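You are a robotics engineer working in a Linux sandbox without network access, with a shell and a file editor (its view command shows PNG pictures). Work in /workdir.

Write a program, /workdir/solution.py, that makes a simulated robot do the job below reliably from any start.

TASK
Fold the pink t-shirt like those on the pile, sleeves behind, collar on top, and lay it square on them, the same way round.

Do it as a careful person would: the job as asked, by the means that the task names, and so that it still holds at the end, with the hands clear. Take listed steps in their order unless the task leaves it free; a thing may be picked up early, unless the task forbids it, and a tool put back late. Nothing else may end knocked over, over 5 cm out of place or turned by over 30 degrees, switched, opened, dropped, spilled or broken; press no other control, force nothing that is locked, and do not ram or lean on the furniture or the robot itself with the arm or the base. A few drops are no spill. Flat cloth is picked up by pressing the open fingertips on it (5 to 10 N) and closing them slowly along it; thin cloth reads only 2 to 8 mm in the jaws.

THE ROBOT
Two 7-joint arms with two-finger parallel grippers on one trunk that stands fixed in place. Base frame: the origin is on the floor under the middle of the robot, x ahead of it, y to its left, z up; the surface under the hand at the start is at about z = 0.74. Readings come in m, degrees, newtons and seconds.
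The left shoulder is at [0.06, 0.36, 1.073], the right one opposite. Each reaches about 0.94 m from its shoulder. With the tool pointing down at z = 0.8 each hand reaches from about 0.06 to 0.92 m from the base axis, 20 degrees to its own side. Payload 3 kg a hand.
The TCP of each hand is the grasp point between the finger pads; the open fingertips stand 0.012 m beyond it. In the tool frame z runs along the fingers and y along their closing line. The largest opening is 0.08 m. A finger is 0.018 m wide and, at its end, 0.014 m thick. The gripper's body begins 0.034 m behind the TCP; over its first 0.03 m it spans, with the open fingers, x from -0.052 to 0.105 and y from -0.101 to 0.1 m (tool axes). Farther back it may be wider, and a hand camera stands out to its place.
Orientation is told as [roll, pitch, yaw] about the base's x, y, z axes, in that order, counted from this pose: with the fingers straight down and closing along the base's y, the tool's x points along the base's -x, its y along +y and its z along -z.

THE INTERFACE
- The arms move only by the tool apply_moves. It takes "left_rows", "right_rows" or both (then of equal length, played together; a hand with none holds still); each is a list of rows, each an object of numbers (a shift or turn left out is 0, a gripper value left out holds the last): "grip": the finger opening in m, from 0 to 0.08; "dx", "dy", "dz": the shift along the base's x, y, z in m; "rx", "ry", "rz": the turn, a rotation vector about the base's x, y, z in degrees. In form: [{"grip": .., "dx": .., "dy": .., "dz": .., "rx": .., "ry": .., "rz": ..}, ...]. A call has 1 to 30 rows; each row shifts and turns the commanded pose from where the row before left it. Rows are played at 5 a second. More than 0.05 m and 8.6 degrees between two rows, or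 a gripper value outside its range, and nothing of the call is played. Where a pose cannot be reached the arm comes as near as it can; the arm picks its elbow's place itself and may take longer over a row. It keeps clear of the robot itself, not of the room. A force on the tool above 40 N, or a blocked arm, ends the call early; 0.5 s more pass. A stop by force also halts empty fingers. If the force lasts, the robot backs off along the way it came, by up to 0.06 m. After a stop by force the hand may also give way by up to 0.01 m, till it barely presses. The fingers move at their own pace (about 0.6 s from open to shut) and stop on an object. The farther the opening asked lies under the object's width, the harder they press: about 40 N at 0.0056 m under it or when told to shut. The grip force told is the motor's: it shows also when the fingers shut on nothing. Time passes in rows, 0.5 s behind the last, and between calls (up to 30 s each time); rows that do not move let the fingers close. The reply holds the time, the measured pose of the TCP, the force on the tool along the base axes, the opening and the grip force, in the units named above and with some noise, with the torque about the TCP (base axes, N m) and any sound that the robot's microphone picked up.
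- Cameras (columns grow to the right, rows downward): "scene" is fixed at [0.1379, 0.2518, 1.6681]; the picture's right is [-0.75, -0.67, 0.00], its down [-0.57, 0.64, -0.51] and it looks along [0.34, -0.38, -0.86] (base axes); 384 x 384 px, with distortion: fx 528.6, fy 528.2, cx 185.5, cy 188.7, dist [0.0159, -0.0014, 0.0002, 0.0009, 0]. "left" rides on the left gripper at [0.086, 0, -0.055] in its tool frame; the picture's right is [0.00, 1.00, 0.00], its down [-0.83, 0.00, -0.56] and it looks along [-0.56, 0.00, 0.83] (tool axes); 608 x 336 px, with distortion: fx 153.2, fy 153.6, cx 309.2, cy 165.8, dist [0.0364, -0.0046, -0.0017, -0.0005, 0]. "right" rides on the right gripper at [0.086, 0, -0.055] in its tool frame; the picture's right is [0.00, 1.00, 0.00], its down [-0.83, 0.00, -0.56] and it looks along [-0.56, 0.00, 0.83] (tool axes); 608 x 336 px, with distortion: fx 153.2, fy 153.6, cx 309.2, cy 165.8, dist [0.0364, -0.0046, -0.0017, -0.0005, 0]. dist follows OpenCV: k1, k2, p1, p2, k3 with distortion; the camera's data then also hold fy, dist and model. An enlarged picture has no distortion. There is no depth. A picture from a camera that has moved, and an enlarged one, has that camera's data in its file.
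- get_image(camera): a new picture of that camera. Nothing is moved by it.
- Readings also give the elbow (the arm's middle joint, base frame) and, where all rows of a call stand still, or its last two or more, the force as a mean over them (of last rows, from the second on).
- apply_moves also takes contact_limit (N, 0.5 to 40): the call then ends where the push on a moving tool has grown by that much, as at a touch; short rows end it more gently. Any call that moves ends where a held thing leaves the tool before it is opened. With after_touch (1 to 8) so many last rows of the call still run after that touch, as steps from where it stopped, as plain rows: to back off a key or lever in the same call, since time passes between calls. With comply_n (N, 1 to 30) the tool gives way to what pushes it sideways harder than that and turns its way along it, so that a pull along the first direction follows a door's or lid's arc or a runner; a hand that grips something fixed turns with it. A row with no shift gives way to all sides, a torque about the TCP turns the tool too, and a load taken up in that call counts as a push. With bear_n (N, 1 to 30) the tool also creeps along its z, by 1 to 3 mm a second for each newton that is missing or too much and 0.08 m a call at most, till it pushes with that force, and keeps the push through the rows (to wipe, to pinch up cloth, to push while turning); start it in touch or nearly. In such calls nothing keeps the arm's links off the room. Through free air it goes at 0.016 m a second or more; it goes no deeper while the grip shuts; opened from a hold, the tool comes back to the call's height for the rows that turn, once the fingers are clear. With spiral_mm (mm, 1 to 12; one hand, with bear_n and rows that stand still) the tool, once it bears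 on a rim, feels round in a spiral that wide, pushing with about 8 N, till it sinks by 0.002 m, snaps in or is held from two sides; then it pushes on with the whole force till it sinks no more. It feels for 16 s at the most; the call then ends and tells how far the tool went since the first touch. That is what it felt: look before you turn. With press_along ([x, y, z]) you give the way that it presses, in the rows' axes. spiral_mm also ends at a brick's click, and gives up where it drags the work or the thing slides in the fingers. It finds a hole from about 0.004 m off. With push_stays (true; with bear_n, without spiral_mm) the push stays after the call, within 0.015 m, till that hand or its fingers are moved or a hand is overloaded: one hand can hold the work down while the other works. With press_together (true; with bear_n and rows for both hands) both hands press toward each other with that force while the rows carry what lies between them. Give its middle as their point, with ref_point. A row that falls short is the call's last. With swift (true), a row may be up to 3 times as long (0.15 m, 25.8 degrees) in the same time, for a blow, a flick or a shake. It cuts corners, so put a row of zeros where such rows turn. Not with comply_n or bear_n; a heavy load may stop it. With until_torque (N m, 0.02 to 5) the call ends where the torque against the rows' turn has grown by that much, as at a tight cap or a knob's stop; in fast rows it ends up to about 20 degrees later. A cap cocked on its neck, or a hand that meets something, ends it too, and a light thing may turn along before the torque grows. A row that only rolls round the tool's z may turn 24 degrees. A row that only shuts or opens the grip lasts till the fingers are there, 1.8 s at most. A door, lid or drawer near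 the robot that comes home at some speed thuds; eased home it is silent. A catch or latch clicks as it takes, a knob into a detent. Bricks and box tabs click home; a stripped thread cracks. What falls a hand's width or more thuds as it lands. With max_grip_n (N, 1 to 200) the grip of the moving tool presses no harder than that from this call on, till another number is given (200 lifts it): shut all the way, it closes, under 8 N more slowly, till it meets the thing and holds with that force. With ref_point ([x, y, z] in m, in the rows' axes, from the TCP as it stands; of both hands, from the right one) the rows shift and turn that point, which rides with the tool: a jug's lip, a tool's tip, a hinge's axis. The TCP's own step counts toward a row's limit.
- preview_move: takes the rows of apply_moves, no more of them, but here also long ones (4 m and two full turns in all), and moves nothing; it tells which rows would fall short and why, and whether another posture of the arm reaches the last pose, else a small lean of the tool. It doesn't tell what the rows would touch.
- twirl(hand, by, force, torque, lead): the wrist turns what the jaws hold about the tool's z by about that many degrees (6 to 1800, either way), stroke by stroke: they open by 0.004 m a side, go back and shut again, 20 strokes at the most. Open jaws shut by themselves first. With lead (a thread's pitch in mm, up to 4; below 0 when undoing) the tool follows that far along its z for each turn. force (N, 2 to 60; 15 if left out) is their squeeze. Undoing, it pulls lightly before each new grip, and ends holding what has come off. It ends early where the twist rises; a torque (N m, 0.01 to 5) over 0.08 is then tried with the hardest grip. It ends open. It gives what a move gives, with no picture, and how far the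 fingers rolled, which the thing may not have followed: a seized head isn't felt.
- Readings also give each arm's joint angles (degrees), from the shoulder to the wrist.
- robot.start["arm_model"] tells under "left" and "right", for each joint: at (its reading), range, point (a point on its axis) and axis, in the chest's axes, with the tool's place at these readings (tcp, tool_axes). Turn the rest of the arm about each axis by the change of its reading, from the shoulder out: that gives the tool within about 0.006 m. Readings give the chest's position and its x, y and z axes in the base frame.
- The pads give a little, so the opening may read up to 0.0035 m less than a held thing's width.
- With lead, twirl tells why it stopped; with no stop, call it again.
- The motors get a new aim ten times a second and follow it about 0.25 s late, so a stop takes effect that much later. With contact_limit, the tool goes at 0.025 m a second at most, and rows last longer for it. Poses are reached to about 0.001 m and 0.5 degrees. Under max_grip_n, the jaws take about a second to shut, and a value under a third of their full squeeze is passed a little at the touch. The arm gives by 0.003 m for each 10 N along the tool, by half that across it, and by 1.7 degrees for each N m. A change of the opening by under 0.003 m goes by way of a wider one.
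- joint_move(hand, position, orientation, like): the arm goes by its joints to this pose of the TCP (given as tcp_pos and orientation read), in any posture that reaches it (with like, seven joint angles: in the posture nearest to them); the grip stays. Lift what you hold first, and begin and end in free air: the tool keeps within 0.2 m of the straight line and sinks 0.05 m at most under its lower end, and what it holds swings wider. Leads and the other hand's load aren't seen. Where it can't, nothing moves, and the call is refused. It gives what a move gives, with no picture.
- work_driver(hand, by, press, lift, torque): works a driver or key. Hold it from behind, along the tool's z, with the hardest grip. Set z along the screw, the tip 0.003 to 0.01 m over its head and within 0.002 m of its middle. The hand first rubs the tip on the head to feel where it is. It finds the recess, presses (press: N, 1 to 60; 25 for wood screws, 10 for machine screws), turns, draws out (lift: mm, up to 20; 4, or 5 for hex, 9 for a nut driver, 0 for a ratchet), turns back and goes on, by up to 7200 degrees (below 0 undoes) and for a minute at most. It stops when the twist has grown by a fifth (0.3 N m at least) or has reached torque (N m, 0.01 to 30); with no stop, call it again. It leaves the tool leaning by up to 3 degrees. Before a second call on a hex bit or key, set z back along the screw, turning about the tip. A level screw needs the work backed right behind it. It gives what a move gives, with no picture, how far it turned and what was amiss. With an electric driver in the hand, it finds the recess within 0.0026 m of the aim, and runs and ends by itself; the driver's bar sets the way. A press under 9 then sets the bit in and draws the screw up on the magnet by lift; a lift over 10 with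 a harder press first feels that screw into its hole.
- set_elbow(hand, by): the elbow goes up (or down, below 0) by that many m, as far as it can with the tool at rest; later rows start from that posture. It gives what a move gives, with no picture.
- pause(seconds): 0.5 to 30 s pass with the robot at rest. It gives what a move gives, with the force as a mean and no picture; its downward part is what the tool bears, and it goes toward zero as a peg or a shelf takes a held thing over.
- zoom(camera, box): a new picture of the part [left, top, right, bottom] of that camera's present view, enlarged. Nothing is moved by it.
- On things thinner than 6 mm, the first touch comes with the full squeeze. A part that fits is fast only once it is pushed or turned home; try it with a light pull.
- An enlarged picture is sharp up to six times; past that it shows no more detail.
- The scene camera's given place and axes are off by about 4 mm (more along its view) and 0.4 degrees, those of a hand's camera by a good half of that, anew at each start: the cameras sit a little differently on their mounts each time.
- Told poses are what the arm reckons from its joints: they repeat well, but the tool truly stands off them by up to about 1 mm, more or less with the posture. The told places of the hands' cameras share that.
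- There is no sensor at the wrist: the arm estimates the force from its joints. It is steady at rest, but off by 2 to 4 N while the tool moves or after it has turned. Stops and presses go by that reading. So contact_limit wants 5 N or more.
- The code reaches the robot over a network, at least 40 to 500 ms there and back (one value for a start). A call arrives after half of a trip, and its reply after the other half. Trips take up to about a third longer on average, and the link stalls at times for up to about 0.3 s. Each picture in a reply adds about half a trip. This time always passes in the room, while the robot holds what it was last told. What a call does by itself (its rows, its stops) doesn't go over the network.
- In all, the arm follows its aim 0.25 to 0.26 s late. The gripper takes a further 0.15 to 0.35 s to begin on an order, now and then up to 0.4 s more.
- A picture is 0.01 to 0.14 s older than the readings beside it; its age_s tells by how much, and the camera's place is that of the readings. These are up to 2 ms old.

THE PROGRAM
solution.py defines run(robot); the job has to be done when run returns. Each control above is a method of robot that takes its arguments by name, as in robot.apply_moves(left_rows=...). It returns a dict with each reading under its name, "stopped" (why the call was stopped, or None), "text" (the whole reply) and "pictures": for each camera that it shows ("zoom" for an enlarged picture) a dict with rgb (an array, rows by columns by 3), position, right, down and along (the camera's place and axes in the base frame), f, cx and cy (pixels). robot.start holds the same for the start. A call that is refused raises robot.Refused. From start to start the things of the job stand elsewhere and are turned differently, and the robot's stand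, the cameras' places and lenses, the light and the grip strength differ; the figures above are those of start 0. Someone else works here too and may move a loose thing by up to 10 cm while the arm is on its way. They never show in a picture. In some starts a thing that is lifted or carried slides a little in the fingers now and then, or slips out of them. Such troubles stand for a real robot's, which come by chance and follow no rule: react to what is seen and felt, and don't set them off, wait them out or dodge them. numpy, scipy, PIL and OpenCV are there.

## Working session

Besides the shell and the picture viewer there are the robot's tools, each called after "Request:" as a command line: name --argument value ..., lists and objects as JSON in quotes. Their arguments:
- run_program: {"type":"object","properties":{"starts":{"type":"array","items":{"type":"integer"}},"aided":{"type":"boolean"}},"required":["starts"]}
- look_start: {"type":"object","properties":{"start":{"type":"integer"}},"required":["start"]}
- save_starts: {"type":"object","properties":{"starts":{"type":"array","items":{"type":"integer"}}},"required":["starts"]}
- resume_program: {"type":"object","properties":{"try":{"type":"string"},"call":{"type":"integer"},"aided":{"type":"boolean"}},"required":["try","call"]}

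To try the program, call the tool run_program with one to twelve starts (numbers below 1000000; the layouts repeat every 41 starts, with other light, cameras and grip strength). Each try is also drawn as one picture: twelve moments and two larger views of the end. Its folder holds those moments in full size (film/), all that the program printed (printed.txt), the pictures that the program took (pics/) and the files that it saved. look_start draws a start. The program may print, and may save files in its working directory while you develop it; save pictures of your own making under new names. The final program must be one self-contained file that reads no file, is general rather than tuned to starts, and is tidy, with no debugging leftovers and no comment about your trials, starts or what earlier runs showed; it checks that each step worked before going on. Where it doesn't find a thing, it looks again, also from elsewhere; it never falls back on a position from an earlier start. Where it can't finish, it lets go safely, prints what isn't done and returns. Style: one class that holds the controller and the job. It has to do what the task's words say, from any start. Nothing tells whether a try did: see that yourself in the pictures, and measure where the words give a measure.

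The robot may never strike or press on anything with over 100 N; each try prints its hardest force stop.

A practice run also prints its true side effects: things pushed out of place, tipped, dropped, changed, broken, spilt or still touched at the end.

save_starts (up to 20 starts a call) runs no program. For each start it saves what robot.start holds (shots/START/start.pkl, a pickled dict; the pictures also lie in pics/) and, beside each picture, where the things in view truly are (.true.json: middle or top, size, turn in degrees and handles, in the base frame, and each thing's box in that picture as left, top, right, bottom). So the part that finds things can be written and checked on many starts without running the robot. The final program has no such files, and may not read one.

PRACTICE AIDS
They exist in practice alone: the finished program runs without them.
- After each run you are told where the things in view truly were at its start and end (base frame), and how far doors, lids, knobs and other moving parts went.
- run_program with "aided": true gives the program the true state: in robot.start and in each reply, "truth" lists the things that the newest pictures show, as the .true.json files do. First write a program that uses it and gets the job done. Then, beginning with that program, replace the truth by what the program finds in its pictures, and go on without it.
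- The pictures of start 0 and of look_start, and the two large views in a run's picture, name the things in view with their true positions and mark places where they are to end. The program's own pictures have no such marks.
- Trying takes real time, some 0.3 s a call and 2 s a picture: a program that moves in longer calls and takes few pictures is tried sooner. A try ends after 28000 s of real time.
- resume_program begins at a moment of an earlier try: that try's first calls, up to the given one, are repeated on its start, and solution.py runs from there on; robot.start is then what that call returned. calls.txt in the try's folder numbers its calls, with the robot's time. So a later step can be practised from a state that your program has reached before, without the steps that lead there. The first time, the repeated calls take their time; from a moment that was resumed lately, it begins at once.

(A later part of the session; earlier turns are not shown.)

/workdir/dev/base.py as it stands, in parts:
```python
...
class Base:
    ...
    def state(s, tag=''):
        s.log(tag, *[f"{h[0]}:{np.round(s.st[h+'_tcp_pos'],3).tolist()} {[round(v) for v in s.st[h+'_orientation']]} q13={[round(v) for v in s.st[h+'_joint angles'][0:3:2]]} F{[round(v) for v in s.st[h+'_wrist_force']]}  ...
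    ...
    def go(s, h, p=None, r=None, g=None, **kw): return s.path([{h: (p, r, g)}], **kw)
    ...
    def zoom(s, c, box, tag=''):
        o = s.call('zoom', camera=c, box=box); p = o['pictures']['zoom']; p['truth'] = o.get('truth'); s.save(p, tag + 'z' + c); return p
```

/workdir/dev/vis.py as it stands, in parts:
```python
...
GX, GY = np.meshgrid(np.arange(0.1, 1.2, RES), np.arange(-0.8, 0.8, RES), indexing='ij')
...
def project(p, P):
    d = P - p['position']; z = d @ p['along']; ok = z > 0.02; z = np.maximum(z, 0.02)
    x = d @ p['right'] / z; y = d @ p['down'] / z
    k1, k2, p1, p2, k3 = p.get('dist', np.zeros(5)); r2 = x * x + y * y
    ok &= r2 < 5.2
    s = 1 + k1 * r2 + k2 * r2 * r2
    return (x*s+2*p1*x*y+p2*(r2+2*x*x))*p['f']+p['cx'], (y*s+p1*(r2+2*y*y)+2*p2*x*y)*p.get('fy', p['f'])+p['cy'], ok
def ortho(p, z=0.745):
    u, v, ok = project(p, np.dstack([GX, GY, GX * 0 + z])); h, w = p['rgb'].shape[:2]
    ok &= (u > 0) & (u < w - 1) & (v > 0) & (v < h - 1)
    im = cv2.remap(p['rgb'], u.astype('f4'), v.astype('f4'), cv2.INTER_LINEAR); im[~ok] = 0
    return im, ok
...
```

View /workdir/m.png

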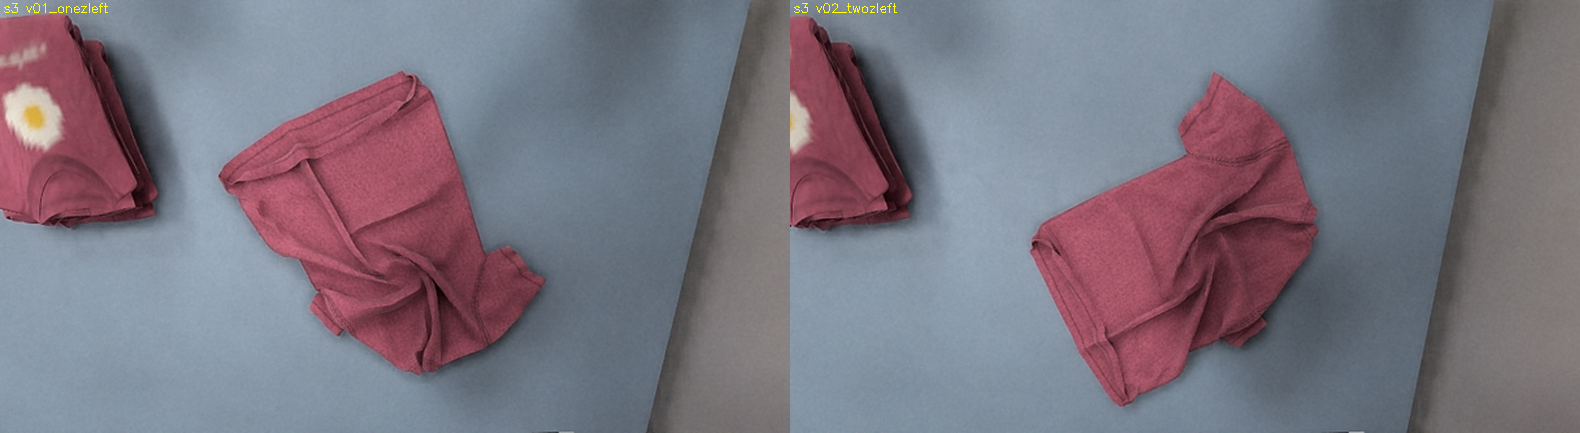

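```bash
cd /workdir; grep -m6 "short\|reach" runs/010_start3/log.txt | cut -c1-330; tail -4 runs/010_start3/log.txt | cut -c1-300; python3 - <<'E'
import pickle,glob,numpy as np,cv2
exec(open('dev/base.py').read()); exec(open('dev/vis.py').read())
for d in sorted(glob.glob('runs/014*')):
    p=pickle.load(open(d+'/v04_zright.pkl','rb'))
    t=max([t for t in p['truth'] if t['name'].startswith('folded')],key=lambda t:t['centre'][2])
    c=complex(*t['centre'][:2]); u=np.exp(1j*np.radians(t['yaw']+90))
    im,ok=ortho(p,0.802); f=im.astype('f4')+1; r,g,b=f.transpose(2,0,1)
    Z=((GX+1j*GY)-c)/u; ins=(abs(Z.real)<.11)&(abs(Z.imag)<.095)
    yel=ins&(b<0.72*g)&(g>0.7*r)
    gr=g/r; base=np.median(gr[ins])
    w=np.clip(gr-base-0.08,0,None)*ins
    dz=Z[yel].mean(); pet=(w>0.12)&(abs(Z-dz)<0.048); tx=w*(abs(Z-dz)>0.048)
    tc=(Z*tx).sum()/tx.sum(); ax=np.angle(-((Z-tc)**2*tx).sum(),deg=True)/2
    ring=(abs(Z)>.2)&(abs(Z)<.24)&ok&(b>r)
    print(d[9:],np.round(dz,4),yel.sum(),np.round(Z[pet].mean(),4),pet.sum(),'text',np.round(tc,4),round(ax,1),'pink',np.median(im[ins],0),'yel',np.median(im[yel],0),'white',np.median(im[pet],0),'table',np.median(im[ring],0))
print({k:v for k,v in p.items() if k not in('rgb','truth')})
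E
```

```text
[15 t=117.1 w=45] TEXT ["right hand out of reach, approached as far as the arm can: row 9 (row 9: the arm would meet the robot's body; short by 0.022 m and 1.0 degrees)"]
[17 t=122.6 w=51] [0.45, 0.0] 0.19 -1 left hand would fall short: row 11 (row 11: the arm would meet the other arm; short by 0.013 m and 8.0 degrees; another posture of the arm reaches the last pose)|right hand would fall short: row 11 (row 11: the arm would meet the 
[17 t=122.6 w=53] [0.45, 0.0] 0.19 1 left hand would fall short: row 9 (row 9: the arm would meet the other arm; short by 0.013 m and 8.0 degrees; no clear posture reaches the last pose from here)|right hand would fall short: row 9 (row 9: the arm would meet the othe
[18 t=124.5 w=54] [0.45, 0.0] 0.3 -1 every row is in reach
[18 t=124.5 w=55] [0.45, 0.0] 0.3 1 every row is in reach
[19 t=126.3 w=57] [0.45, 0.0] 0.42 -1 every row is in reach
[27 t=148.6 w=93] [0.6, 0.15] 0.3 1 left hand would fall short: row 9 (row 9: the arm would meet the other arm; short by 0.021 m and 8.0 degrees; no clear posture reaches the last pose from here; it does with the tool turned by [-23.0, -19.0, 0.0] degrees about the 
[28 t=150.5 w=96] [0.6, 0.15] 0.42 -1 every row is in reach
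[28 t=150.5 w=98] [0.6, 0.15] 0.42 1 left hand would fall short: row 10, 11, 12 (row 10: the arm would meet the other arm; short by 0.028 m and 8.0 degrees; no clear posture reaches the last pose from here; it does with the tool turned by [-11.0, -10.0, 0.0] degrees 
[28 t=150.5 w=98] ['stopped', 'text', 'left hand would fall short', 'right hand would fall short', 'pictures']
start10 (-0.0072+0.0067j) 142 (-0.0075+0.0065j) 1047 text (-0.0321-0.0066j) 62.1 pink [198. 101. 122.] yel [239.5 194.5  90. ] white [238. 215. 196.] table [172. 187. 204.]
start11 (-0.0104+0.0087j) 161 (-0.0103+0.0087j) 1042 text (0.0023-0.0097j) 72.2 pink [171.  83.  96.] yel [211. 165.  74.] white [213. 188. 165.] table [151. 161. 170.]
start13 (-0.0087+0.0073j) 159 (-0.0085+0.0076j) 1051 text (-0.0158-0.0037j) 67.9 pink [164.  82.  96.] yel [213. 172.  81.] white [212. 192. 170.] table [139. 154. 164.]
start2 (-0.011+0.0066j) 129 (-0.011+0.0064j) 1079 text (-0.0124-0.0197j) 64.6 pink [165.  90. 113.] yel [211. 188.  90.] white [212. 208. 196.] table [124. 144. 160.]
start6 (-0.0111+0.0053j) 170 (-0.0112+0.0053j) 1051 text (0.0669-0.0341j) 61.7 pink [136.  68.  77.] yel [191.  156.   71.5] white [190. 174. 150.] table [102. 114. 118.]
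start7 (-0.0114+0.002j) 136 (-0.0111+0.0019j) 1070 text (-0.0421+0.0385j) -74.0 pink [180.  92. 114.] yel [235. 198.  92.] white [235.  221.5 207. ] table [140. 155. 172.]
start8 (-0.0093+0.0053j) 151 (-0.009+0.0052j) 1047 text (0.0704-0.0314j) 83.9 pink [157.  81.  96.] yel [212. 177.  82.] white [212. 200. 180.] table [129. 148. 160.]
start9 (-0.007+0.0066j) 135 (-0.0068+0.0067j) 1068 text (-0.0089+0.0122j) 69.2 pink [142.  75.  95.] yel [199. 171.  82.] white [198. 188. 176.] table [104. 122. 139.]
{'position': array([ 0.5182, -0.2991,  1.2815]), 'right': array([ 0.0031,  1.    , -0.0014]), 'down': array([ 0.9698, -0.0027,  0.244 ]), 'along': array([ 0.244 , -0.0021, -0.9698]), 'f': 254.7, 'cx': 303.7, 'cy': 264.5, 'age_s': 0.075}
```

```bash
cd /workdir; python3 - <<'E'
import pickle,glob,numpy as np,cv2
exec(open('dev/base.py').read()); exec(open('dev/vis.py').read())
ims=[]
for d in sorted(glob.glob('runs/014*')):
    p=pickle.load(open(d+'/v04_zright.pkl','rb'))
    t=max([t for t in p['truth'] if t['name'].startswith('folded')],key=lambda t:t['centre'][2])
    c=complex(*t['centre'][:2]); u=np.exp(1j*np.radians(t['yaw']+90))
    a=np.arange(0.16,-0.16,-0.0008); Z=c+u*(a[:,None]+1j*a[None,:])
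    U,V,ok=project(p,np.dstack([Z.real,Z.imag,Z.real*0+0.802])); im=cv2.remap(p['rgb'],U.astype('f4'),V.astype('f4'),cv2.INTER_CUBIC)[...,::-1].copy()
    cv2.rectangle(im,(round(200-.1075/.0008),round(200-.122/.0008)),(round(200+.1075/.0008),round(200+.122/.0008)),(0,255,0)); cv2.drawMarker(im,(200,200),(0,255,0))
    cv2.putText(im,d[9:]+f' {c:.2f}',(3,12),0,.45,(0,0,0)); ims.append(im)
cv2.imwrite('m.png',np.vstack([np.hstack(ims[:4]),np.hstack(ims[4:])]))
E
```

```text
(no output)
```

View /workdir/m.png

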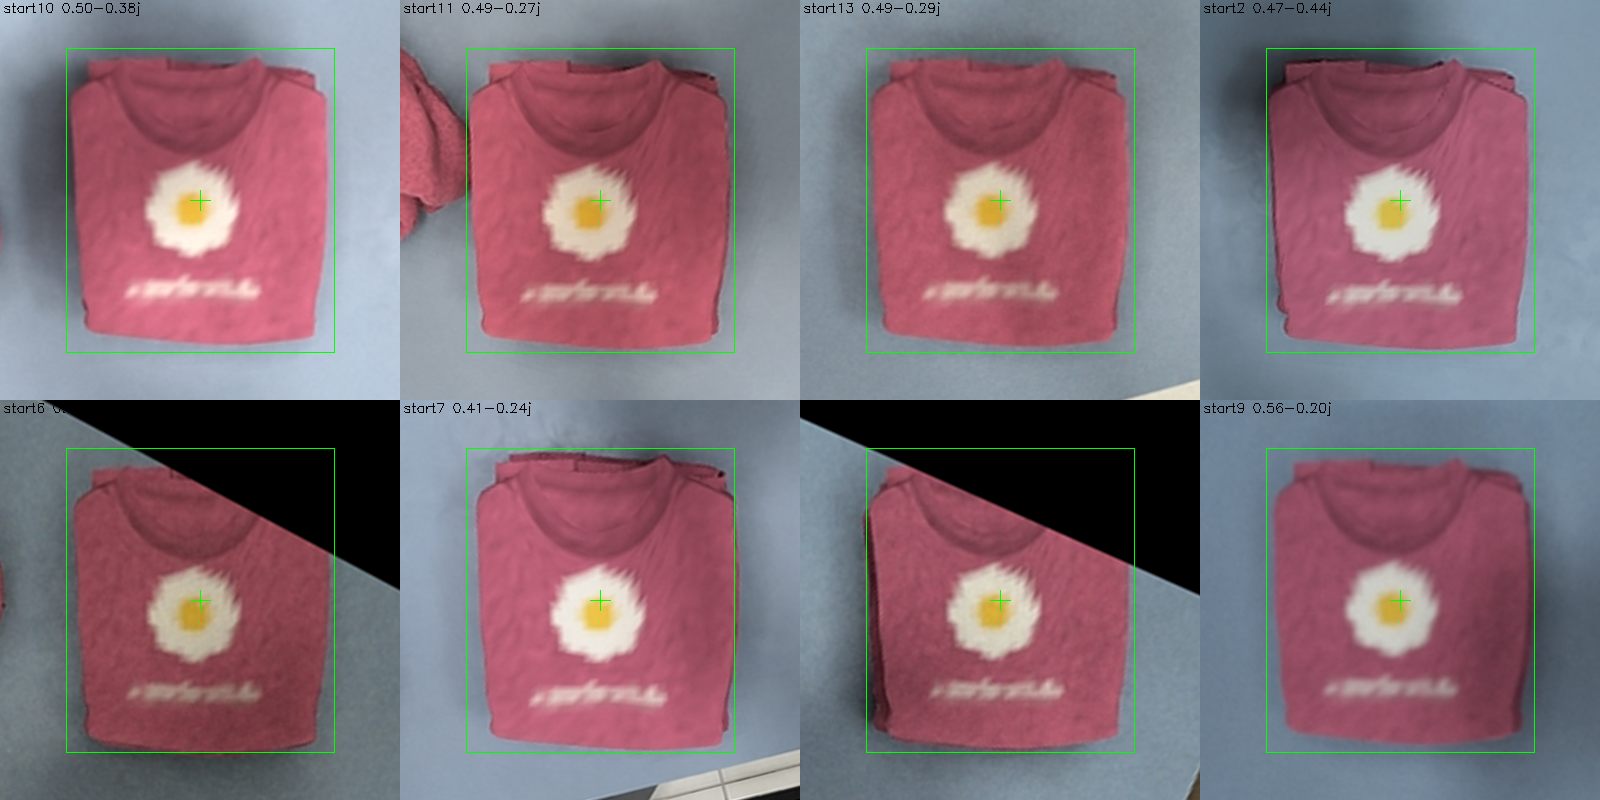

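```bash
mkdir -p /workdir/src; cd /workdir/src; cat > core.py <<'E'
"""Spread a crumpled t-shirt, fold it and lay it on the pile of folded ones.

Places and directions in the table's plane are complex numbers, x + iy, in the base frame.
"""
from collections import namedtuple

import cv2
import numpy as np
from scipy import ndimage, optimize
from scipy.spatial.transform import Rotation

LEFT, RIGHT = HANDS = ("left", "right")
SIDE = {LEFT: 1, RIGHT: -1}
SHOULDER = {LEFT: 0.06 + 0.36j, RIGHT: 0.06 - 0.36j}
SHOULDER_Z = 1.073
ARM_LENGTH = 0.695                  # from the shoulder to the wrist, nearly stretched

TABLE_Z = 0.74
TABLE_SIZE = 0.70 + 1.24j
TOUCH_Z = TABLE_Z + 0.0125          # TCP height with the fingertips on the bare table
CLOTH_Z = TABLE_Z + 0.004
PILE_Z = TABLE_Z + 0.06
PILE_HALF = 0.122 + 0.1075j         # half length and half width of a folded shirt
PILE_FLOWER = -0.009 + 0.006j       # its printed flower, seen from its middle

CELL = 0.002
GRID = np.arange(0.1, 1.2, CELL)[:, None] + 1j * np.arange(-0.8, 0.8, CELL)
CLEAR_VIEW = [114, 0, 504, 214]     # the part of a hand camera's picture above the fingers

# tilt points the way the fingers lean, and its length is the angle in radians.
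Aim = namedtuple("Aim", "at z yaw tilt grip", defaults=(0j, None))
# Both hands, span apart; angle is the direction from the right hand to the left one.
Bar = namedtuple("Bar", "at z angle span tilt", defaults=(0j,))
Frame = namedtuple("Frame", "at axis")
Sight = namedtuple("Sight", "mask points outline flower")


class Setback(Exception):
    """A step did not work out."""


def heading(angle):
    return np.exp(1j * np.radians(angle))


def bearing(vector, around=0.0, period=360.0):
    """The direction in degrees, counted so that it lies nearest to `around`."""
    return (np.angle(vector, deg=True) - around + period / 2) % period - period / 2 + around


def unit(vector):
    return vector / np.maximum(abs(vector), 1e-9)


def least(*values):
    return np.min(np.broadcast_arrays(*values), axis=0)


class ShirtFolder:
    def __init__(self, robot):
        self.robot = robot
        self.state = robot.start
        self.table = None           # near right corner
        self.pile = None            # Frame; the axis points to the collar
        self.twist = dict.fromkeys(HANDS, 0.0)      # yaw of each hand against the bar

    # ------------------------------------------------------------------ moving

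    @staticmethod
    def rotation(yaw, tilt):
        return Rotation.from_rotvec([tilt.imag, -tilt.real, 0]) * Rotation.from_euler("z", yaw, degrees=True)

    @staticmethod
    def spare_reach(hand, at, z, tilt):
        """How much farther the arm could stretch in this pose."""
        flat, up = np.sin(abs(tilt)) * unit(tilt), -np.cos(abs(tilt))
        out, rise = at - 0.207 * flat - SHOULDER[hand], z - 0.207 * up - SHOULDER_Z
        along = (out * np.conj(flat)).real + rise * up
        across = np.sqrt(np.maximum(abs(out) ** 2 + rise ** 2 - along ** 2, 0))
        return ARM_LENGTH - np.hypot(along, across - 0.088)

    def within_reach(self, hand, aim):
        """The aim, leaning outward as far as it takes to get there."""
        tilts = aim.tilt + unit(aim.at - SHOULDER[hand]) * np.radians(np.arange(0, 90))
        spare = np.minimum(self.spare_reach(hand, aim.at, aim.z, tilts), 0)
        return aim._replace(tilt=tilts[np.argmax(spare)])

    def pose(self, hand):
        x, y, z = self.state[hand + "_tcp_pos"]
        turn = Rotation.from_euler("xyz", self.state[hand + "_orientation"], degrees=True)
        fingers = turn.apply([0, 0, -1])
        tilt = unit(complex(*fingers[:2])) * np.arccos(min(-fingers[2], 1))
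        ahead = (self.rotation(0, tilt).inv() * turn).apply([1, 0, 0])
        return Aim(complex(x, y), z, bearing(complex(*ahead[:2]), -80 * SIDE[hand]), tilt)

    def steps(self, hand, start, goal, count):
        """Shifts and turns that lead from one aim to the next in so many rows."""
        aims = [start] + [
            self.within_reach(hand, Aim(*(a + (b - a) * k / count for a, b in zip(start[:4], goal[:4]))))
            for k in range(1, count + 1)]
        turns = [self.rotation(aim.yaw, aim.tilt) for aim in aims]
        return np.hstack([np.diff([[aim.at.real, aim.at.imag, aim.z] for aim in aims], axis=0),
                          [(b * a.inv()).as_rotvec(degrees=True) for a, b in zip(turns, turns[1:])]])

    def rows(self, ways, speed):
        last = {hand: self.pose(hand) for hand in HANDS if any(hand in way for way in ways)}
        rows = {hand + "_rows": [] for hand in last}
        for way in ways:
            goal = {hand: self.within_reach(hand, way.get(hand, last[hand])) for hand in last}
            count = 1
            while True:
                steps = {hand: self.steps(hand, last[hand], goal[hand], count) for hand in last}
                sizes = np.linalg.norm(np.vstack(list(steps.values())).reshape(-1, 2, 3), axis=2)
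                excess = (sizes / [way.get("speed", speed) / 5, 8.5]).max()
                if excess <= 1:
                    break
                if count > 200:
                    raise Setback("a pose is out of reach")
                count = int(np.ceil(count * excess))
            for hand in last:
                grip = {} if goal[hand].grip is None else {"grip": goal[hand].grip}
                rows[hand + "_rows"] += [dict(zip(("dx", "dy", "dz", "rx", "ry", "rz"), step), **grip)
                                         for step in steps[hand].tolist()]
            last = goal
        return rows

    def play(self, rows, **options):
        """Run the rows. True if they ended at a touch that was asked for."""
        for first in range(0, max(map(len, rows.values())), 30):
            part = {name: all_rows[first:first + 30] for name, all_rows in rows.items()}
            self.state = self.robot.apply_moves(**part, **options)
            stopped = self.state["stopped"]
            if stopped and "contact_limit" in options and "force" in stopped:
                return True
            if stopped or "out of reach" in self.state["text"]:
                raise Setback(stopped or "a pose was out of reach")
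        return False

    def move(self, *ways, speed=0.245, **options):
        """Go through the ways, each a dict from hand to Aim, maybe with a speed of its own."""
        return self.play(self.rows(ways, speed), **options)

    def nudge(self, hands, *rows, **options):
        return self.play({hand + "_rows": list(rows) for hand in hands}, **options)

    def bar(self):
        left, right = self.pose(LEFT), self.pose(RIGHT)
        return Bar((left.at + right.at) / 2, (left.z + right.z) / 2, bearing(left.at - right.at, 90),
                   abs(left.at - right.at))

    def on_bar(self, bar, grip=None):
        return {hand: Aim(bar.at + side * bar.span / 2 * heading(bar.angle), bar.z,
                          bar.angle - 90 - 90 * side + self.twist[hand], bar.tilt, grip)
                for hand, side in SIDE.items()}

    def carry(self, *bars, **options):
        """Move both hands as one through the bars."""
        ways, last = [], self.bar()
        for bar in bars:
            count = int(abs(bar.angle - last.angle) / 25) + 1
            ways += [self.on_bar(Bar(*(a + (b - a) * k / count for a, b in zip(last, bar))))
                     for k in range(1, count + 1)]
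            last = bar
        return self.move(*ways, **options)

    # ------------------------------------------------------------------ seeing

    @staticmethod
    def sample(picture, places, z):
        """Red, green and blue at these places of a level plane; NaN outside the picture."""
        rays = np.stack([places.real, places.imag, np.full(places.shape, z)], -1) - picture["position"]
        depth = np.maximum(rays @ picture["along"], 0.01)
        column, row = ((rays @ picture[axis] / depth * picture["f"] + picture[middle]).astype("f4")
                       for axis, middle in (("right", "cx"), ("down", "cy")))
        colours = cv2.remap(picture["rgb"].astype("f4") + 1, column, row, cv2.INTER_LINEAR,
                            borderValue=(np.nan,) * 3)
        return np.moveaxis(colours, -1, 0)

    @staticmethod
    def cells(places):
        """The places as (column, row) of GRID."""
        offset = (np.asarray(places) - GRID[0, 0]) / CELL
        return np.stack([offset.imag, offset.real], -1).round().astype("i4")

    @staticmethod
    def flowers(red, green, blue):
        """Where the yellow hearts of printed flowers are."""
        yellow = (blue < 0.66 * green) & (green > 0.7 * red) & (red > 0.95 * green)
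        labels, count = ndimage.label(ndimage.binary_opening(yellow))
        sizes = np.bincount(labels.ravel()) * CELL ** 2
        return [GRID[labels == k].mean() for k in range(1, count + 1) if 1e-4 < sizes[k] < 1.2e-3]

    def photograph(self, hand):
        return self.robot.zoom(camera=hand, box=CLEAR_VIEW)["pictures"]["zoom"]

    def find_table(self, pictures):
        """The near right corner of the table-sized rectangle that holds the most blue."""
        votes = np.zeros(GRID.shape)
        for picture in pictures:
            red, green, blue = self.sample(picture, GRID, TABLE_Z)
            tint = (green + blue) / (2 * red)
            usual = np.nanpercentile(tint[abs(GRID - 0.62) < 0.28], 75)
            votes += (tint > 0.93 * usual).astype(float) - ((tint < 0.91 * usual) & (tint > 0.62 * usual))
        size = self.cells(GRID[0, 0] + TABLE_SIZE)
        score = cv2.matchTemplate(votes.astype("f4"), np.ones(size[::-1], "f4"), cv2.TM_CCORR)
        return GRID[np.unravel_index(np.argmax(score), score.shape)]

    def match_folded(self, picture, flower, z):
        """How well a folded shirt fits round this flower, and its Frame."""
        steps = np.arange(-0.14, 0.141, 0.004)
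        local = (steps[:, None] + 1j * steps).ravel()
        pattern = ((abs(local.real) > 0.114) | (abs(local.imag) > 0.1)) * 0.5
        from_flower = local - PILE_FLOWER
        pattern[(abs(from_flower.real + 0.066) < 0.007) & (abs(from_flower.imag) < 0.05)] = 1.5
        used = abs(from_flower) > 0.045
        axes = heading(np.arange(0, 360.0))
        red, green, _ = self.sample(picture, flower + axes[:, None] * from_flower[used], z)
        paleness = np.nan_to_num(np.clip(green / red, 0.55, 0.8), nan=0.68)
        pattern = pattern[used] - pattern[used].mean()
        score = paleness @ pattern / (paleness.std(axis=1) * pattern.std() * pattern.size + 1e-9)
        axis = axes[np.argmax(score)]
        return score.max(), Frame(flower - PILE_FLOWER * axis, axis)

    def find_pile(self, picture):
        matches = [self.match_folded(picture, flower, PILE_Z)
                   for flower in self.flowers(*self.sample(picture, GRID, PILE_Z))]
        score, frame = max(matches, key=lambda match: match[0], default=(0, None))
        return frame if score > 0.55 else None

    def find_shirt(self, picture):
        """The largest pink thing beside the pile."""
        red, green, blue = self.sample(picture, GRID, CLOTH_Z)
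        corners = self.pile.at + self.pile.axis * self.rectangle(PILE_HALF + 0.01 + 0.01j)
        eye, eye_z = complex(*picture["position"][:2]), picture["position"][2]
        shadow = np.r_[corners, eye + (corners - eye) * (eye_z - CLOTH_Z) / (eye_z - PILE_Z)]
        pink = ((red > 1.3 * green + 4) & (blue > 0.9 * green) & (red > blue)).astype("u1")
        cv2.fillConvexPoly(pink, cv2.convexHull(self.cells(shadow)), 0)
        pink = cv2.morphologyEx(pink, cv2.MORPH_CLOSE, np.ones((3, 3)))
        pink = cv2.morphologyEx(pink, cv2.MORPH_OPEN, np.ones((3, 3)))
        contours = cv2.findContours(pink, cv2.RETR_EXTERNAL, cv2.CHAIN_APPROX_NONE)[0]
        contour = max(contours, key=cv2.contourArea, default=None)
        if contour is None or cv2.contourArea(contour) * CELL ** 2 < 0.006:
            return None
        mask = cv2.fillPoly(np.zeros_like(pink), [contour], 1) > 0
        flowers = [at for at in self.flowers(red, green, blue) if mask[tuple(self.cells(at)[::-1])]]
        return Sight(mask, GRID[mask], GRID[contour[:, 0, 1], contour[:, 0, 0]], flowers[0] if flowers else None)

    @staticmethod
    def rectangle(half):
        return np.array([half, -half.conjugate(), -half, half.conjugate()])

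    def viewpoint(self, y):
        """A pose from which a hand's camera sees the table's whole depth around this y."""
        near = 0.3 if self.table is None else self.table.real
        pitch = np.interp(near, [0.22, 0.42], [19, 4])
        return Aim(0.57 + 1j * y, 1.27, 0.0, -np.radians(pitch) + 0j, 0.08)

    def survey(self):
        """Look down with both empty hands, note where the pile is and return the shirt's Sight."""
        for shift in (0, -0.12, 0.12):
            over_pile = np.clip(-0.3 if self.pile is None else self.pile.at.imag, -0.42, -0.28)
            self.move({LEFT: self.viewpoint(0.17 + shift), RIGHT: self.viewpoint(over_pile + shift)})
            pictures = [self.photograph(hand) for hand in HANDS]
            if self.table is None:
                self.table = self.find_table(pictures)
            pile = self.find_pile(pictures[1]) or self.find_pile(pictures[0])
            self.pile = pile or self.pile
            sight = self.find_shirt(pictures[0]) if self.pile else None
            if sight:
                return sight
        raise Setback("the shirt or the pile is not to be seen")

    # ------------------------------------------------------------------ room to work

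    def off_pile(self, places):
        local = (places - self.pile.at) / self.pile.axis
        along, across = abs(local.real) - PILE_HALF.real, abs(local.imag) - PILE_HALF.imag
        return np.hypot(np.maximum(along, 0), np.maximum(across, 0)) + np.minimum(np.maximum(along, across), 0)

    def off_walls(self, places):
        gap = self.table + TABLE_SIZE - places
        return np.minimum(gap.real, gap.imag)

    def cloth_room(self, places):
        """How far cloth at these places stays from the pile and the table's edges."""
        inside = places - self.table
        return least(inside.real, inside.imag, self.off_walls(places) - 0.03, self.off_pile(places) - 0.03)

    def hand_room(self, hand, at, z, yaw):
        """How far the gripper stays from the walls, the pile and the robot's own body."""
        room = least(abs(at - SHOULDER[hand]) - 0.31, at.real - 0.27, self.off_walls(at) - 0.13)
        if z < PILE_Z:
            for corner in (0.04 + 0.102j, 0.04 - 0.102j, -0.04 + 0.102j, -0.04 - 0.102j, 0.052,
                           -0.105 + 0.05j, -0.105 - 0.05j, -0.105):
                room = np.minimum(room, self.off_pile(at + corner * heading(yaw)) - 0.012)
        return room

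    def free_room(self, hand, at, z, yaw):
        """The room for a pose in which the hand may lean outward, the more the higher it is."""
        lean = np.radians(np.interp(z - TABLE_Z, [0.02, 0.1, 0.3], [15, 40, 60]))
        spare = self.spare_reach(hand, at, z, lean * unit(at - SHOULDER[hand]))
        return np.minimum(self.hand_room(hand, at, z, yaw), spare)

    def pinch_room(self, hand, at, yaw):
        """The room for a pinch, and the lean it takes; both fingertips have to stay level."""
        leans = np.radians([0, -8, 8, -16, 16, -24]).reshape(-1, *[1] * np.ndim(at * yaw))
        spare = self.spare_reach(hand, at, TOUCH_Z, leans * heading(yaw))
        lean = leans.ravel()[np.argmax(np.minimum(spare, 0), axis=0)]
        return np.minimum(self.hand_room(hand, at, TOUCH_Z, yaw), spare.max(axis=0)), lean * heading(yaw)

    @staticmethod
    def arms_room(line):
        """Positive where the arms keep clear of each other with this line from right hand to left."""
        allowed = np.interp(abs(line), [0.16, 0.3], [70, 92])
        return np.minimum((allowed - abs(bearing(line, 80) - 80)) * 0.002, abs(line) - 0.12)

    def pair_room(self, left, right, closing=None):
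        """The room for pinching two places at once, closing across their line unless told otherwise."""
        angle = bearing(left - right, 90)
        if closing is not None:
            angle = bearing(1j * closing, angle, 180)
        return least(self.pinch_room(LEFT, left, angle - 180)[0], self.pinch_room(RIGHT, right, angle)[0],
                     self.arms_room(left - right))

    def either_room(self, one, other, closing=None):
        return np.maximum(self.pair_room(one, other, closing), self.pair_room(other, one, closing))

    # ------------------------------------------------------------------ handling cloth

    def set_down_fingers(self, places, yaws, opening):
        """Bring the open fingertips down on the cloth. True if they met it above the table."""
        aims = {}
        for hand, at in places.items():
            tilt = self.pinch_room(hand, at, yaws[hand])[1]
            aims[hand] = Aim(at, TOUCH_Z + 0.0008 + 0.007 * abs(tilt), yaws[hand], tilt, opening)
        above = [{hand: aim._replace(z=aim.z + height) for hand, aim in aims.items()} for height in (0.11, 0.03, 0.02)]
        self.move(*above)
        return self.move(aims, contact_limit=7)

    def pinch(self, places, yaws, opening=0.04):
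        if self.set_down_fingers(places, yaws, opening):
            self.nudge(places, {}, {}, {}, {"grip": 0.0}, bear_n=6)
        else:
            self.nudge(places, {"grip": 0.0})
        missed = [hand for hand in places if not self.holds(hand)]
        if missed:
            self.nudge(missed, {"dz": 0.015}, {"grip": opening + 0.01}, {"dz": -0.013})
            self.nudge(missed, {}, {}, {}, {"grip": 0.0}, bear_n=7)
        self.check_hold(places)

    def holds(self, hand):
        return self.state[hand + "_opening"] > 0.0006

    def check_hold(self, hands=HANDS):
        if not all(self.holds(hand) for hand in hands):
            raise Setback("the fingers hold no cloth")

    def pinch_pair(self, one, other, closing=None, opening=0.04):
        """Pinch two places, each with the hand that suits it. True if the left hand has the first."""
        in_order = self.pair_room(one, other, closing) >= self.pair_room(other, one, closing)
        left, right = (one, other) if in_order else (other, one)
        angle = bearing(left - right, 90)
        yaw = angle if closing is None else bearing(1j * closing, angle, 180)
        self.twist = dict.fromkeys(HANDS, yaw - angle)
        self.pinch({LEFT: left, RIGHT: right}, {LEFT: yaw - 180, RIGHT: yaw}, opening)
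        return in_order

    def let_go(self, away, hands=HANDS):
        """Open a little, slip off the cloth in this direction and rise."""
        slip = {"dx": 0.014 * away.real, "dy": 0.014 * away.imag, "dz": 0.003}
        self.nudge(hands, {"grip": 0.016}, slip, slip, {"dz": 0.03}, {"dz": 0.045, "grip": 0.04})

    @staticmethod
    def grasp_place(sight, corner, radius=0.028):
        """A place just inside the outline, next to this corner."""
        tip = sight.outline[np.argmin(abs(sight.outline - corner))]
        return sight.points[abs(sight.points - tip) < radius].mean()

    def shake(self, hands, direction=0j, rise=0.0):
        out = {"dx": direction.real, "dy": direction.imag, "dz": rise}
        back = {key: -value for key, value in out.items()}
        self.nudge(hands, *[out, back] * 3, {}, swift=True)

    # ------------------------------------------------------------------ spreading the shirt

    def middle(self):
        """A place over the free part of the table that both hands reach with ease."""
        return complex(np.clip(self.table.real + 0.17, 0.5, 0.6), max(self.pile.at.imag + 0.38, 0.1))

    def draw_out(self, sight):
        """Hang the shirt from one tip, trail it on the table and take its lowest tip as well."""
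        tips = sight.outline[::3]
        outward = unit(tips - np.array([sight.points[abs(sight.points - tip) < 0.05].mean() for tip in tips]))
        places, yaws = tips - 0.014 * outward, bearing(1j * outward, -70, 180)
        room = self.pinch_room(LEFT, places, yaws)[0]
        best = np.argmax(abs(tips - sight.points.mean()) - 10 * (room < 0))
        if room[best] < 0:
            raise Setback("the shirt is out of reach")
        self.pinch({LEFT: places[best]}, {LEFT: yaws[best]})
        middle = self.middle()
        end = complex(middle.real, min(middle.imag + 0.27, (self.table + TABLE_SIZE).imag - 0.15))
        self.move({LEFT: self.pose(LEFT)._replace(z=TABLE_Z + 0.25)}, {LEFT: Aim(middle, TABLE_Z + 0.66, -90)})
        self.after_lift()
        self.move({LEFT: Aim(end - 0.34j, TABLE_Z + 0.58, -90)}, {LEFT: Aim(end, TABLE_Z + 0.24, -90)}, speed=0.2)
        self.check_hold([LEFT])
        trail = self.find_shirt(self.photograph(RIGHT))
        if trail is None:
            raise Setback("the trailing shirt is not to be seen")
        behind = trail.outline[trail.outline.imag < end.imag]
        tip = behind[np.argmax(abs(behind - end))]
        place = self.grasp_place(trail, tip)
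        yaws = bearing(place - tip, 90, 180) + np.array([0, -30, 30, -60, 60, -90])
        fits = self.pinch_room(RIGHT, place, yaws)[0] > 0
        if not fits.any():
            raise Setback("the shirt's lowest tip is out of reach")
        self.pinch({RIGHT: place}, {RIGHT: yaws[np.argmax(fits)]})
        self.twist = dict.fromkeys(HANDS, 0.0)

    def lift_taut(self, depth, longest):
        """Raise the held shirt till it hangs free and draw the hands apart till its edge is taut."""
        left, right = self.pose(LEFT), self.pose(RIGHT)
        span = np.hypot(abs(left.at - right.at), left.z - right.z) - 0.01
        bar = Bar(self.middle(), TABLE_Z + depth + 0.06, np.clip(self.bar().angle, 50, 110), span)
        self.nudge(HANDS, {"dz": 0.03}, {"dz": 0.045})
        self.carry(bar)
        self.check_hold()
        self.carry(bar._replace(span=max(longest, span)), contact_limit=5)
        bar = bar._replace(span=self.bar().span - 0.03)
        self.carry(bar)
        self.check_hold()
        return bar

    def plan_lay(self, span, shape, pairs, sides=(1, -1)):
        """Where to lay the hanging shirt down: the hands' last Bar and the way they drag it.

        shape and pairs (to be pinched next) are told along the bar and down from it.
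        """
        depth = shape.imag.max()
        x, y, angle, side = (part.ravel() for part in np.meshgrid(
            np.arange(0.28, 0.92, 0.025), np.arange(-0.15, 0.5, 0.025), np.arange(0, 171, 7.5), sides))
        at, along = x + 1j * y, heading(angle)
        drag = side * 1j * along

        def laid(point):
            return at + point.real * along - point.imag * drag

        hands = least(self.arms_room(span * along), *(
            self.free_room(hand, laid(SIDE[hand] * span / 2 + 1j * back), TABLE_Z + max(back, 0.025),
                           angle - 90 - 90 * SIDE[hand])
            for hand in HANDS for back in (-0.025, depth / 2, depth + 0.03)))
        cloth = least(*(self.cloth_room(laid(point)) for point in shape))
        score = 8 * np.minimum(hands, 0) + np.minimum(hands, 0.03) + 2 * np.minimum(cloth, 0.035)
        for one, other in pairs:
            score += 0.4 * np.minimum(self.either_room(laid(one), laid(other)), 0.04)
        score -= 0.05 * abs(laid(shape.mean()) - self.middle()) + 1e-4 * abs(angle - self.bar().angle)
        best = np.argmax(score)
        self.note("lay", at[best], angle[best], side[best], hands[best], cloth[best])
        return Bar(at[best], TOUCH_Z + 0.013, angle[best], span), drag[best]

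    def lay(self, end, drag, depth):
        """Lower the shirt on a slope so that it trails out flat, and let go."""
        slope = [(depth + 0.03, depth + 0.015, 0), (0.1, 0.065, 15), (0.04, 0.012, 25), (0, 0, 25)]
        self.carry(*(end._replace(at=end.at - back * drag, z=end.z + height, tilt=-drag * np.radians(lean))
                     for back, height, lean in slope), speed=0.2)
        self.let_go(drag)

    def note(self, *a):
        pass
E
cat > ../dev/off.py <<'E'
import pickle,glob,sys,time
exec(open('/workdir/src/core.py').read())
def ld(f): return pickle.load(open(f,'rb'))
class Fake: start=ld('/workdir/shots/0/start.pkl')
def top(p,z=CLOTH_Z): return np.nan_to_num(np.dstack(ShirtFolder.sample(p,GRID,z)[::-1])-1).astype('u1').copy()
def sheet(ims,cols,f='/workdir/m.png'):
    ims=list(ims)
    while len(ims)%cols: ims.append(ims[0]*0)
    cv2.imwrite(f,np.vstack([np.hstack(ims[i:i+cols]) for i in range(0,len(ims),cols)]))
E
cd /workdir; cat > /tmp/t1.py <<'E'
exec(open('/workdir/dev/off.py').read())
ims=[]
HS=np.array([-0.19+0j,0.19,0.29+0.2j,0.27+0.31j,0.07+0.49j,-0.26+0.32j])
for d in sorted(glob.glob('runs/014*')):
    s=ShirtFolder(Fake); ps=[ld(d+'/v03_zleft.pkl'),ld(d+'/v04_zright.pkl')]; t0=time.time()
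    s.table=s.find_table(ps); s.pile=s.find_pile(ps[1]); si=s.find_shirt(ps[0])
    t=max([t for t in ps[1]['truth'] if t['name'].startswith('folded')],key=lambda t:t['centre'][2])
    print(d[9:],np.round(s.table,3),np.round(s.pile.at,2),np.round(s.pile.at-complex(*t['centre'][:2]),4),round(bearing(s.pile.axis)-t['yaw']-90,1),[[round(s.match_folded(p,f,PILE_Z)[0],2) for f in s.flowers(*s.sample(p,GRID,PILE_Z))] for p in ps],round(time.time()-t0,2))
    s.note=lambda *a: print('    ',*[np.round(x,3) for x in a[1:]],end='')
    for m in (HS,-HS.conj()):
        for sd in (1,-1): s.plan_lay(0.335,m,[(m[0],m[1]),(m[4],m[5])],[sd])
    print(round(time.time()-t0,2))
    im=top(ps[0]); cv2.polylines(im,[s.cells(si.outline),s.cells(s.table+TABLE_SIZE/2+s.rectangle(TABLE_SIZE/2))],True,(0,255,0)); ims.append(cv2.resize(im[::-1,::-1],None,fx=.6,fy=.6,interpolation=cv2.INTER_AREA))
sheet(ims,4)
E
python3 /tmp/t1.py
```

```text
start10 (0.282-0.712j) (0.5-0.38j) (0.0013+0.0003j) 0.0 [[np.float64(0.57)], [np.float64(0.8)]] 0.48
     (0.53+0.325j) 7.5 1 0.004 0.032     (0.68-0.125j) 150.0 -1 0.005 0.009     (0.58+0.35j) 0.0 1 0.01 0.008     (0.655-0.05j) 157.5 -1 0.019 0.0090.93
start11 (0.226-0.666j) (0.49-0.27j) (-0.0021+0.0019j) -1.0 [[np.float64(0.68)], [np.float64(0.73)]] 0.28
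     (0.48+0.35j) 15.0 1 0.02 0.067     (0.605-0.025j) 165.0 -1 0.004 0.038     (0.505+0.375j) 7.5 1 0.022 0.005     (0.605+0.025j) 165.0 -1 0.014 0.0450.72
start13 (0.282-0.61j) (0.49-0.29j) (0.0007+0.0011j) -1.0 [[np.float64(0.65)], [np.float64(0.8)]] 0.31
     (0.505+0.4j) 15.0 1 0.031 0.039     (0.68-0.05j) 150.0 -1 0.005 0.009     (0.53+0.4j) 15.0 1 0.01 0.02     (0.63-0j) 165.0 -1 0.012 0.0140.76
start2 (0.226-0.712j) (0.47-0.44j) (-0.0026-0.0003j) 0.0 [[], [np.float64(0.82)]] 0.3
     (0.505+0.325j) 7.5 1 0.023 0.063     (0.53-0.125j) 0.0 -1 0.003 0.044     (0.555+0.325j) 0.0 1 0.019 0.039     (0.53-0.125j) 0.0 -1 0.003 0.0140.75
start6 (0.438-0.66j) (0.7-0.29j) (-0.0015-0.0018j) 1.0 [[np.float64(0.67)], [np.float64(0.71)]] 0.28
     (0.38+0.05j) 90.0 1 0.01 -0.067     (0.83+0.15j) 75.0 -1 -0.014 -0.063     (0.38+0.075j) 90.0 1 0.003 -0.058     (0.63-0j) 165.0 -1 0.012 -0.1420.71
start7 (0.224-0.562j) (0.41-0.25j) (-0.0041-0.0033j) -1.0 [[np.float64(0.69)], [np.float64(0.82)]] 0.33
     (0.505+0.35j) 7.5 1 0.037 0.065     (0.58+0.05j) 165.0 -1 0.014 0.015     (0.48+0.425j) 15.0 1 0.018 0.028     (0.58+0.05j) 165.0 -1 0.014 0.0170.75
start8 (0.434-0.658j) (0.72-0.42j) (0.0009-0.0007j) 1.0 [[np.float64(0.51)], [np.float64(0.69)]] 0.38
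     (0.405-0j) 90.0 1 -0.002 -0.029     (0.83-0j) 90.0 -1 0.004 -0.094     (0.405-0j) 90.0 1 -0.002 -0.029     (0.83-0j) 90.0 -1 0.004 -0.0940.84
start9 (0.332-0.562j) (0.56-0.2j) (0.0016+0.0013j) 0.0 [[np.float64(0.75)], [np.float64(0.79)]] 0.27
     (0.53+0.4j) 15.0 1 0.01 0.014     (0.805+0.2j) 67.5 -1 -0.01 0.047     (0.53+0.45j) 22.5 1 -0.002 0.004     (0.805-0.15j) 112.5 -1 -0.01 0.0440.71
```

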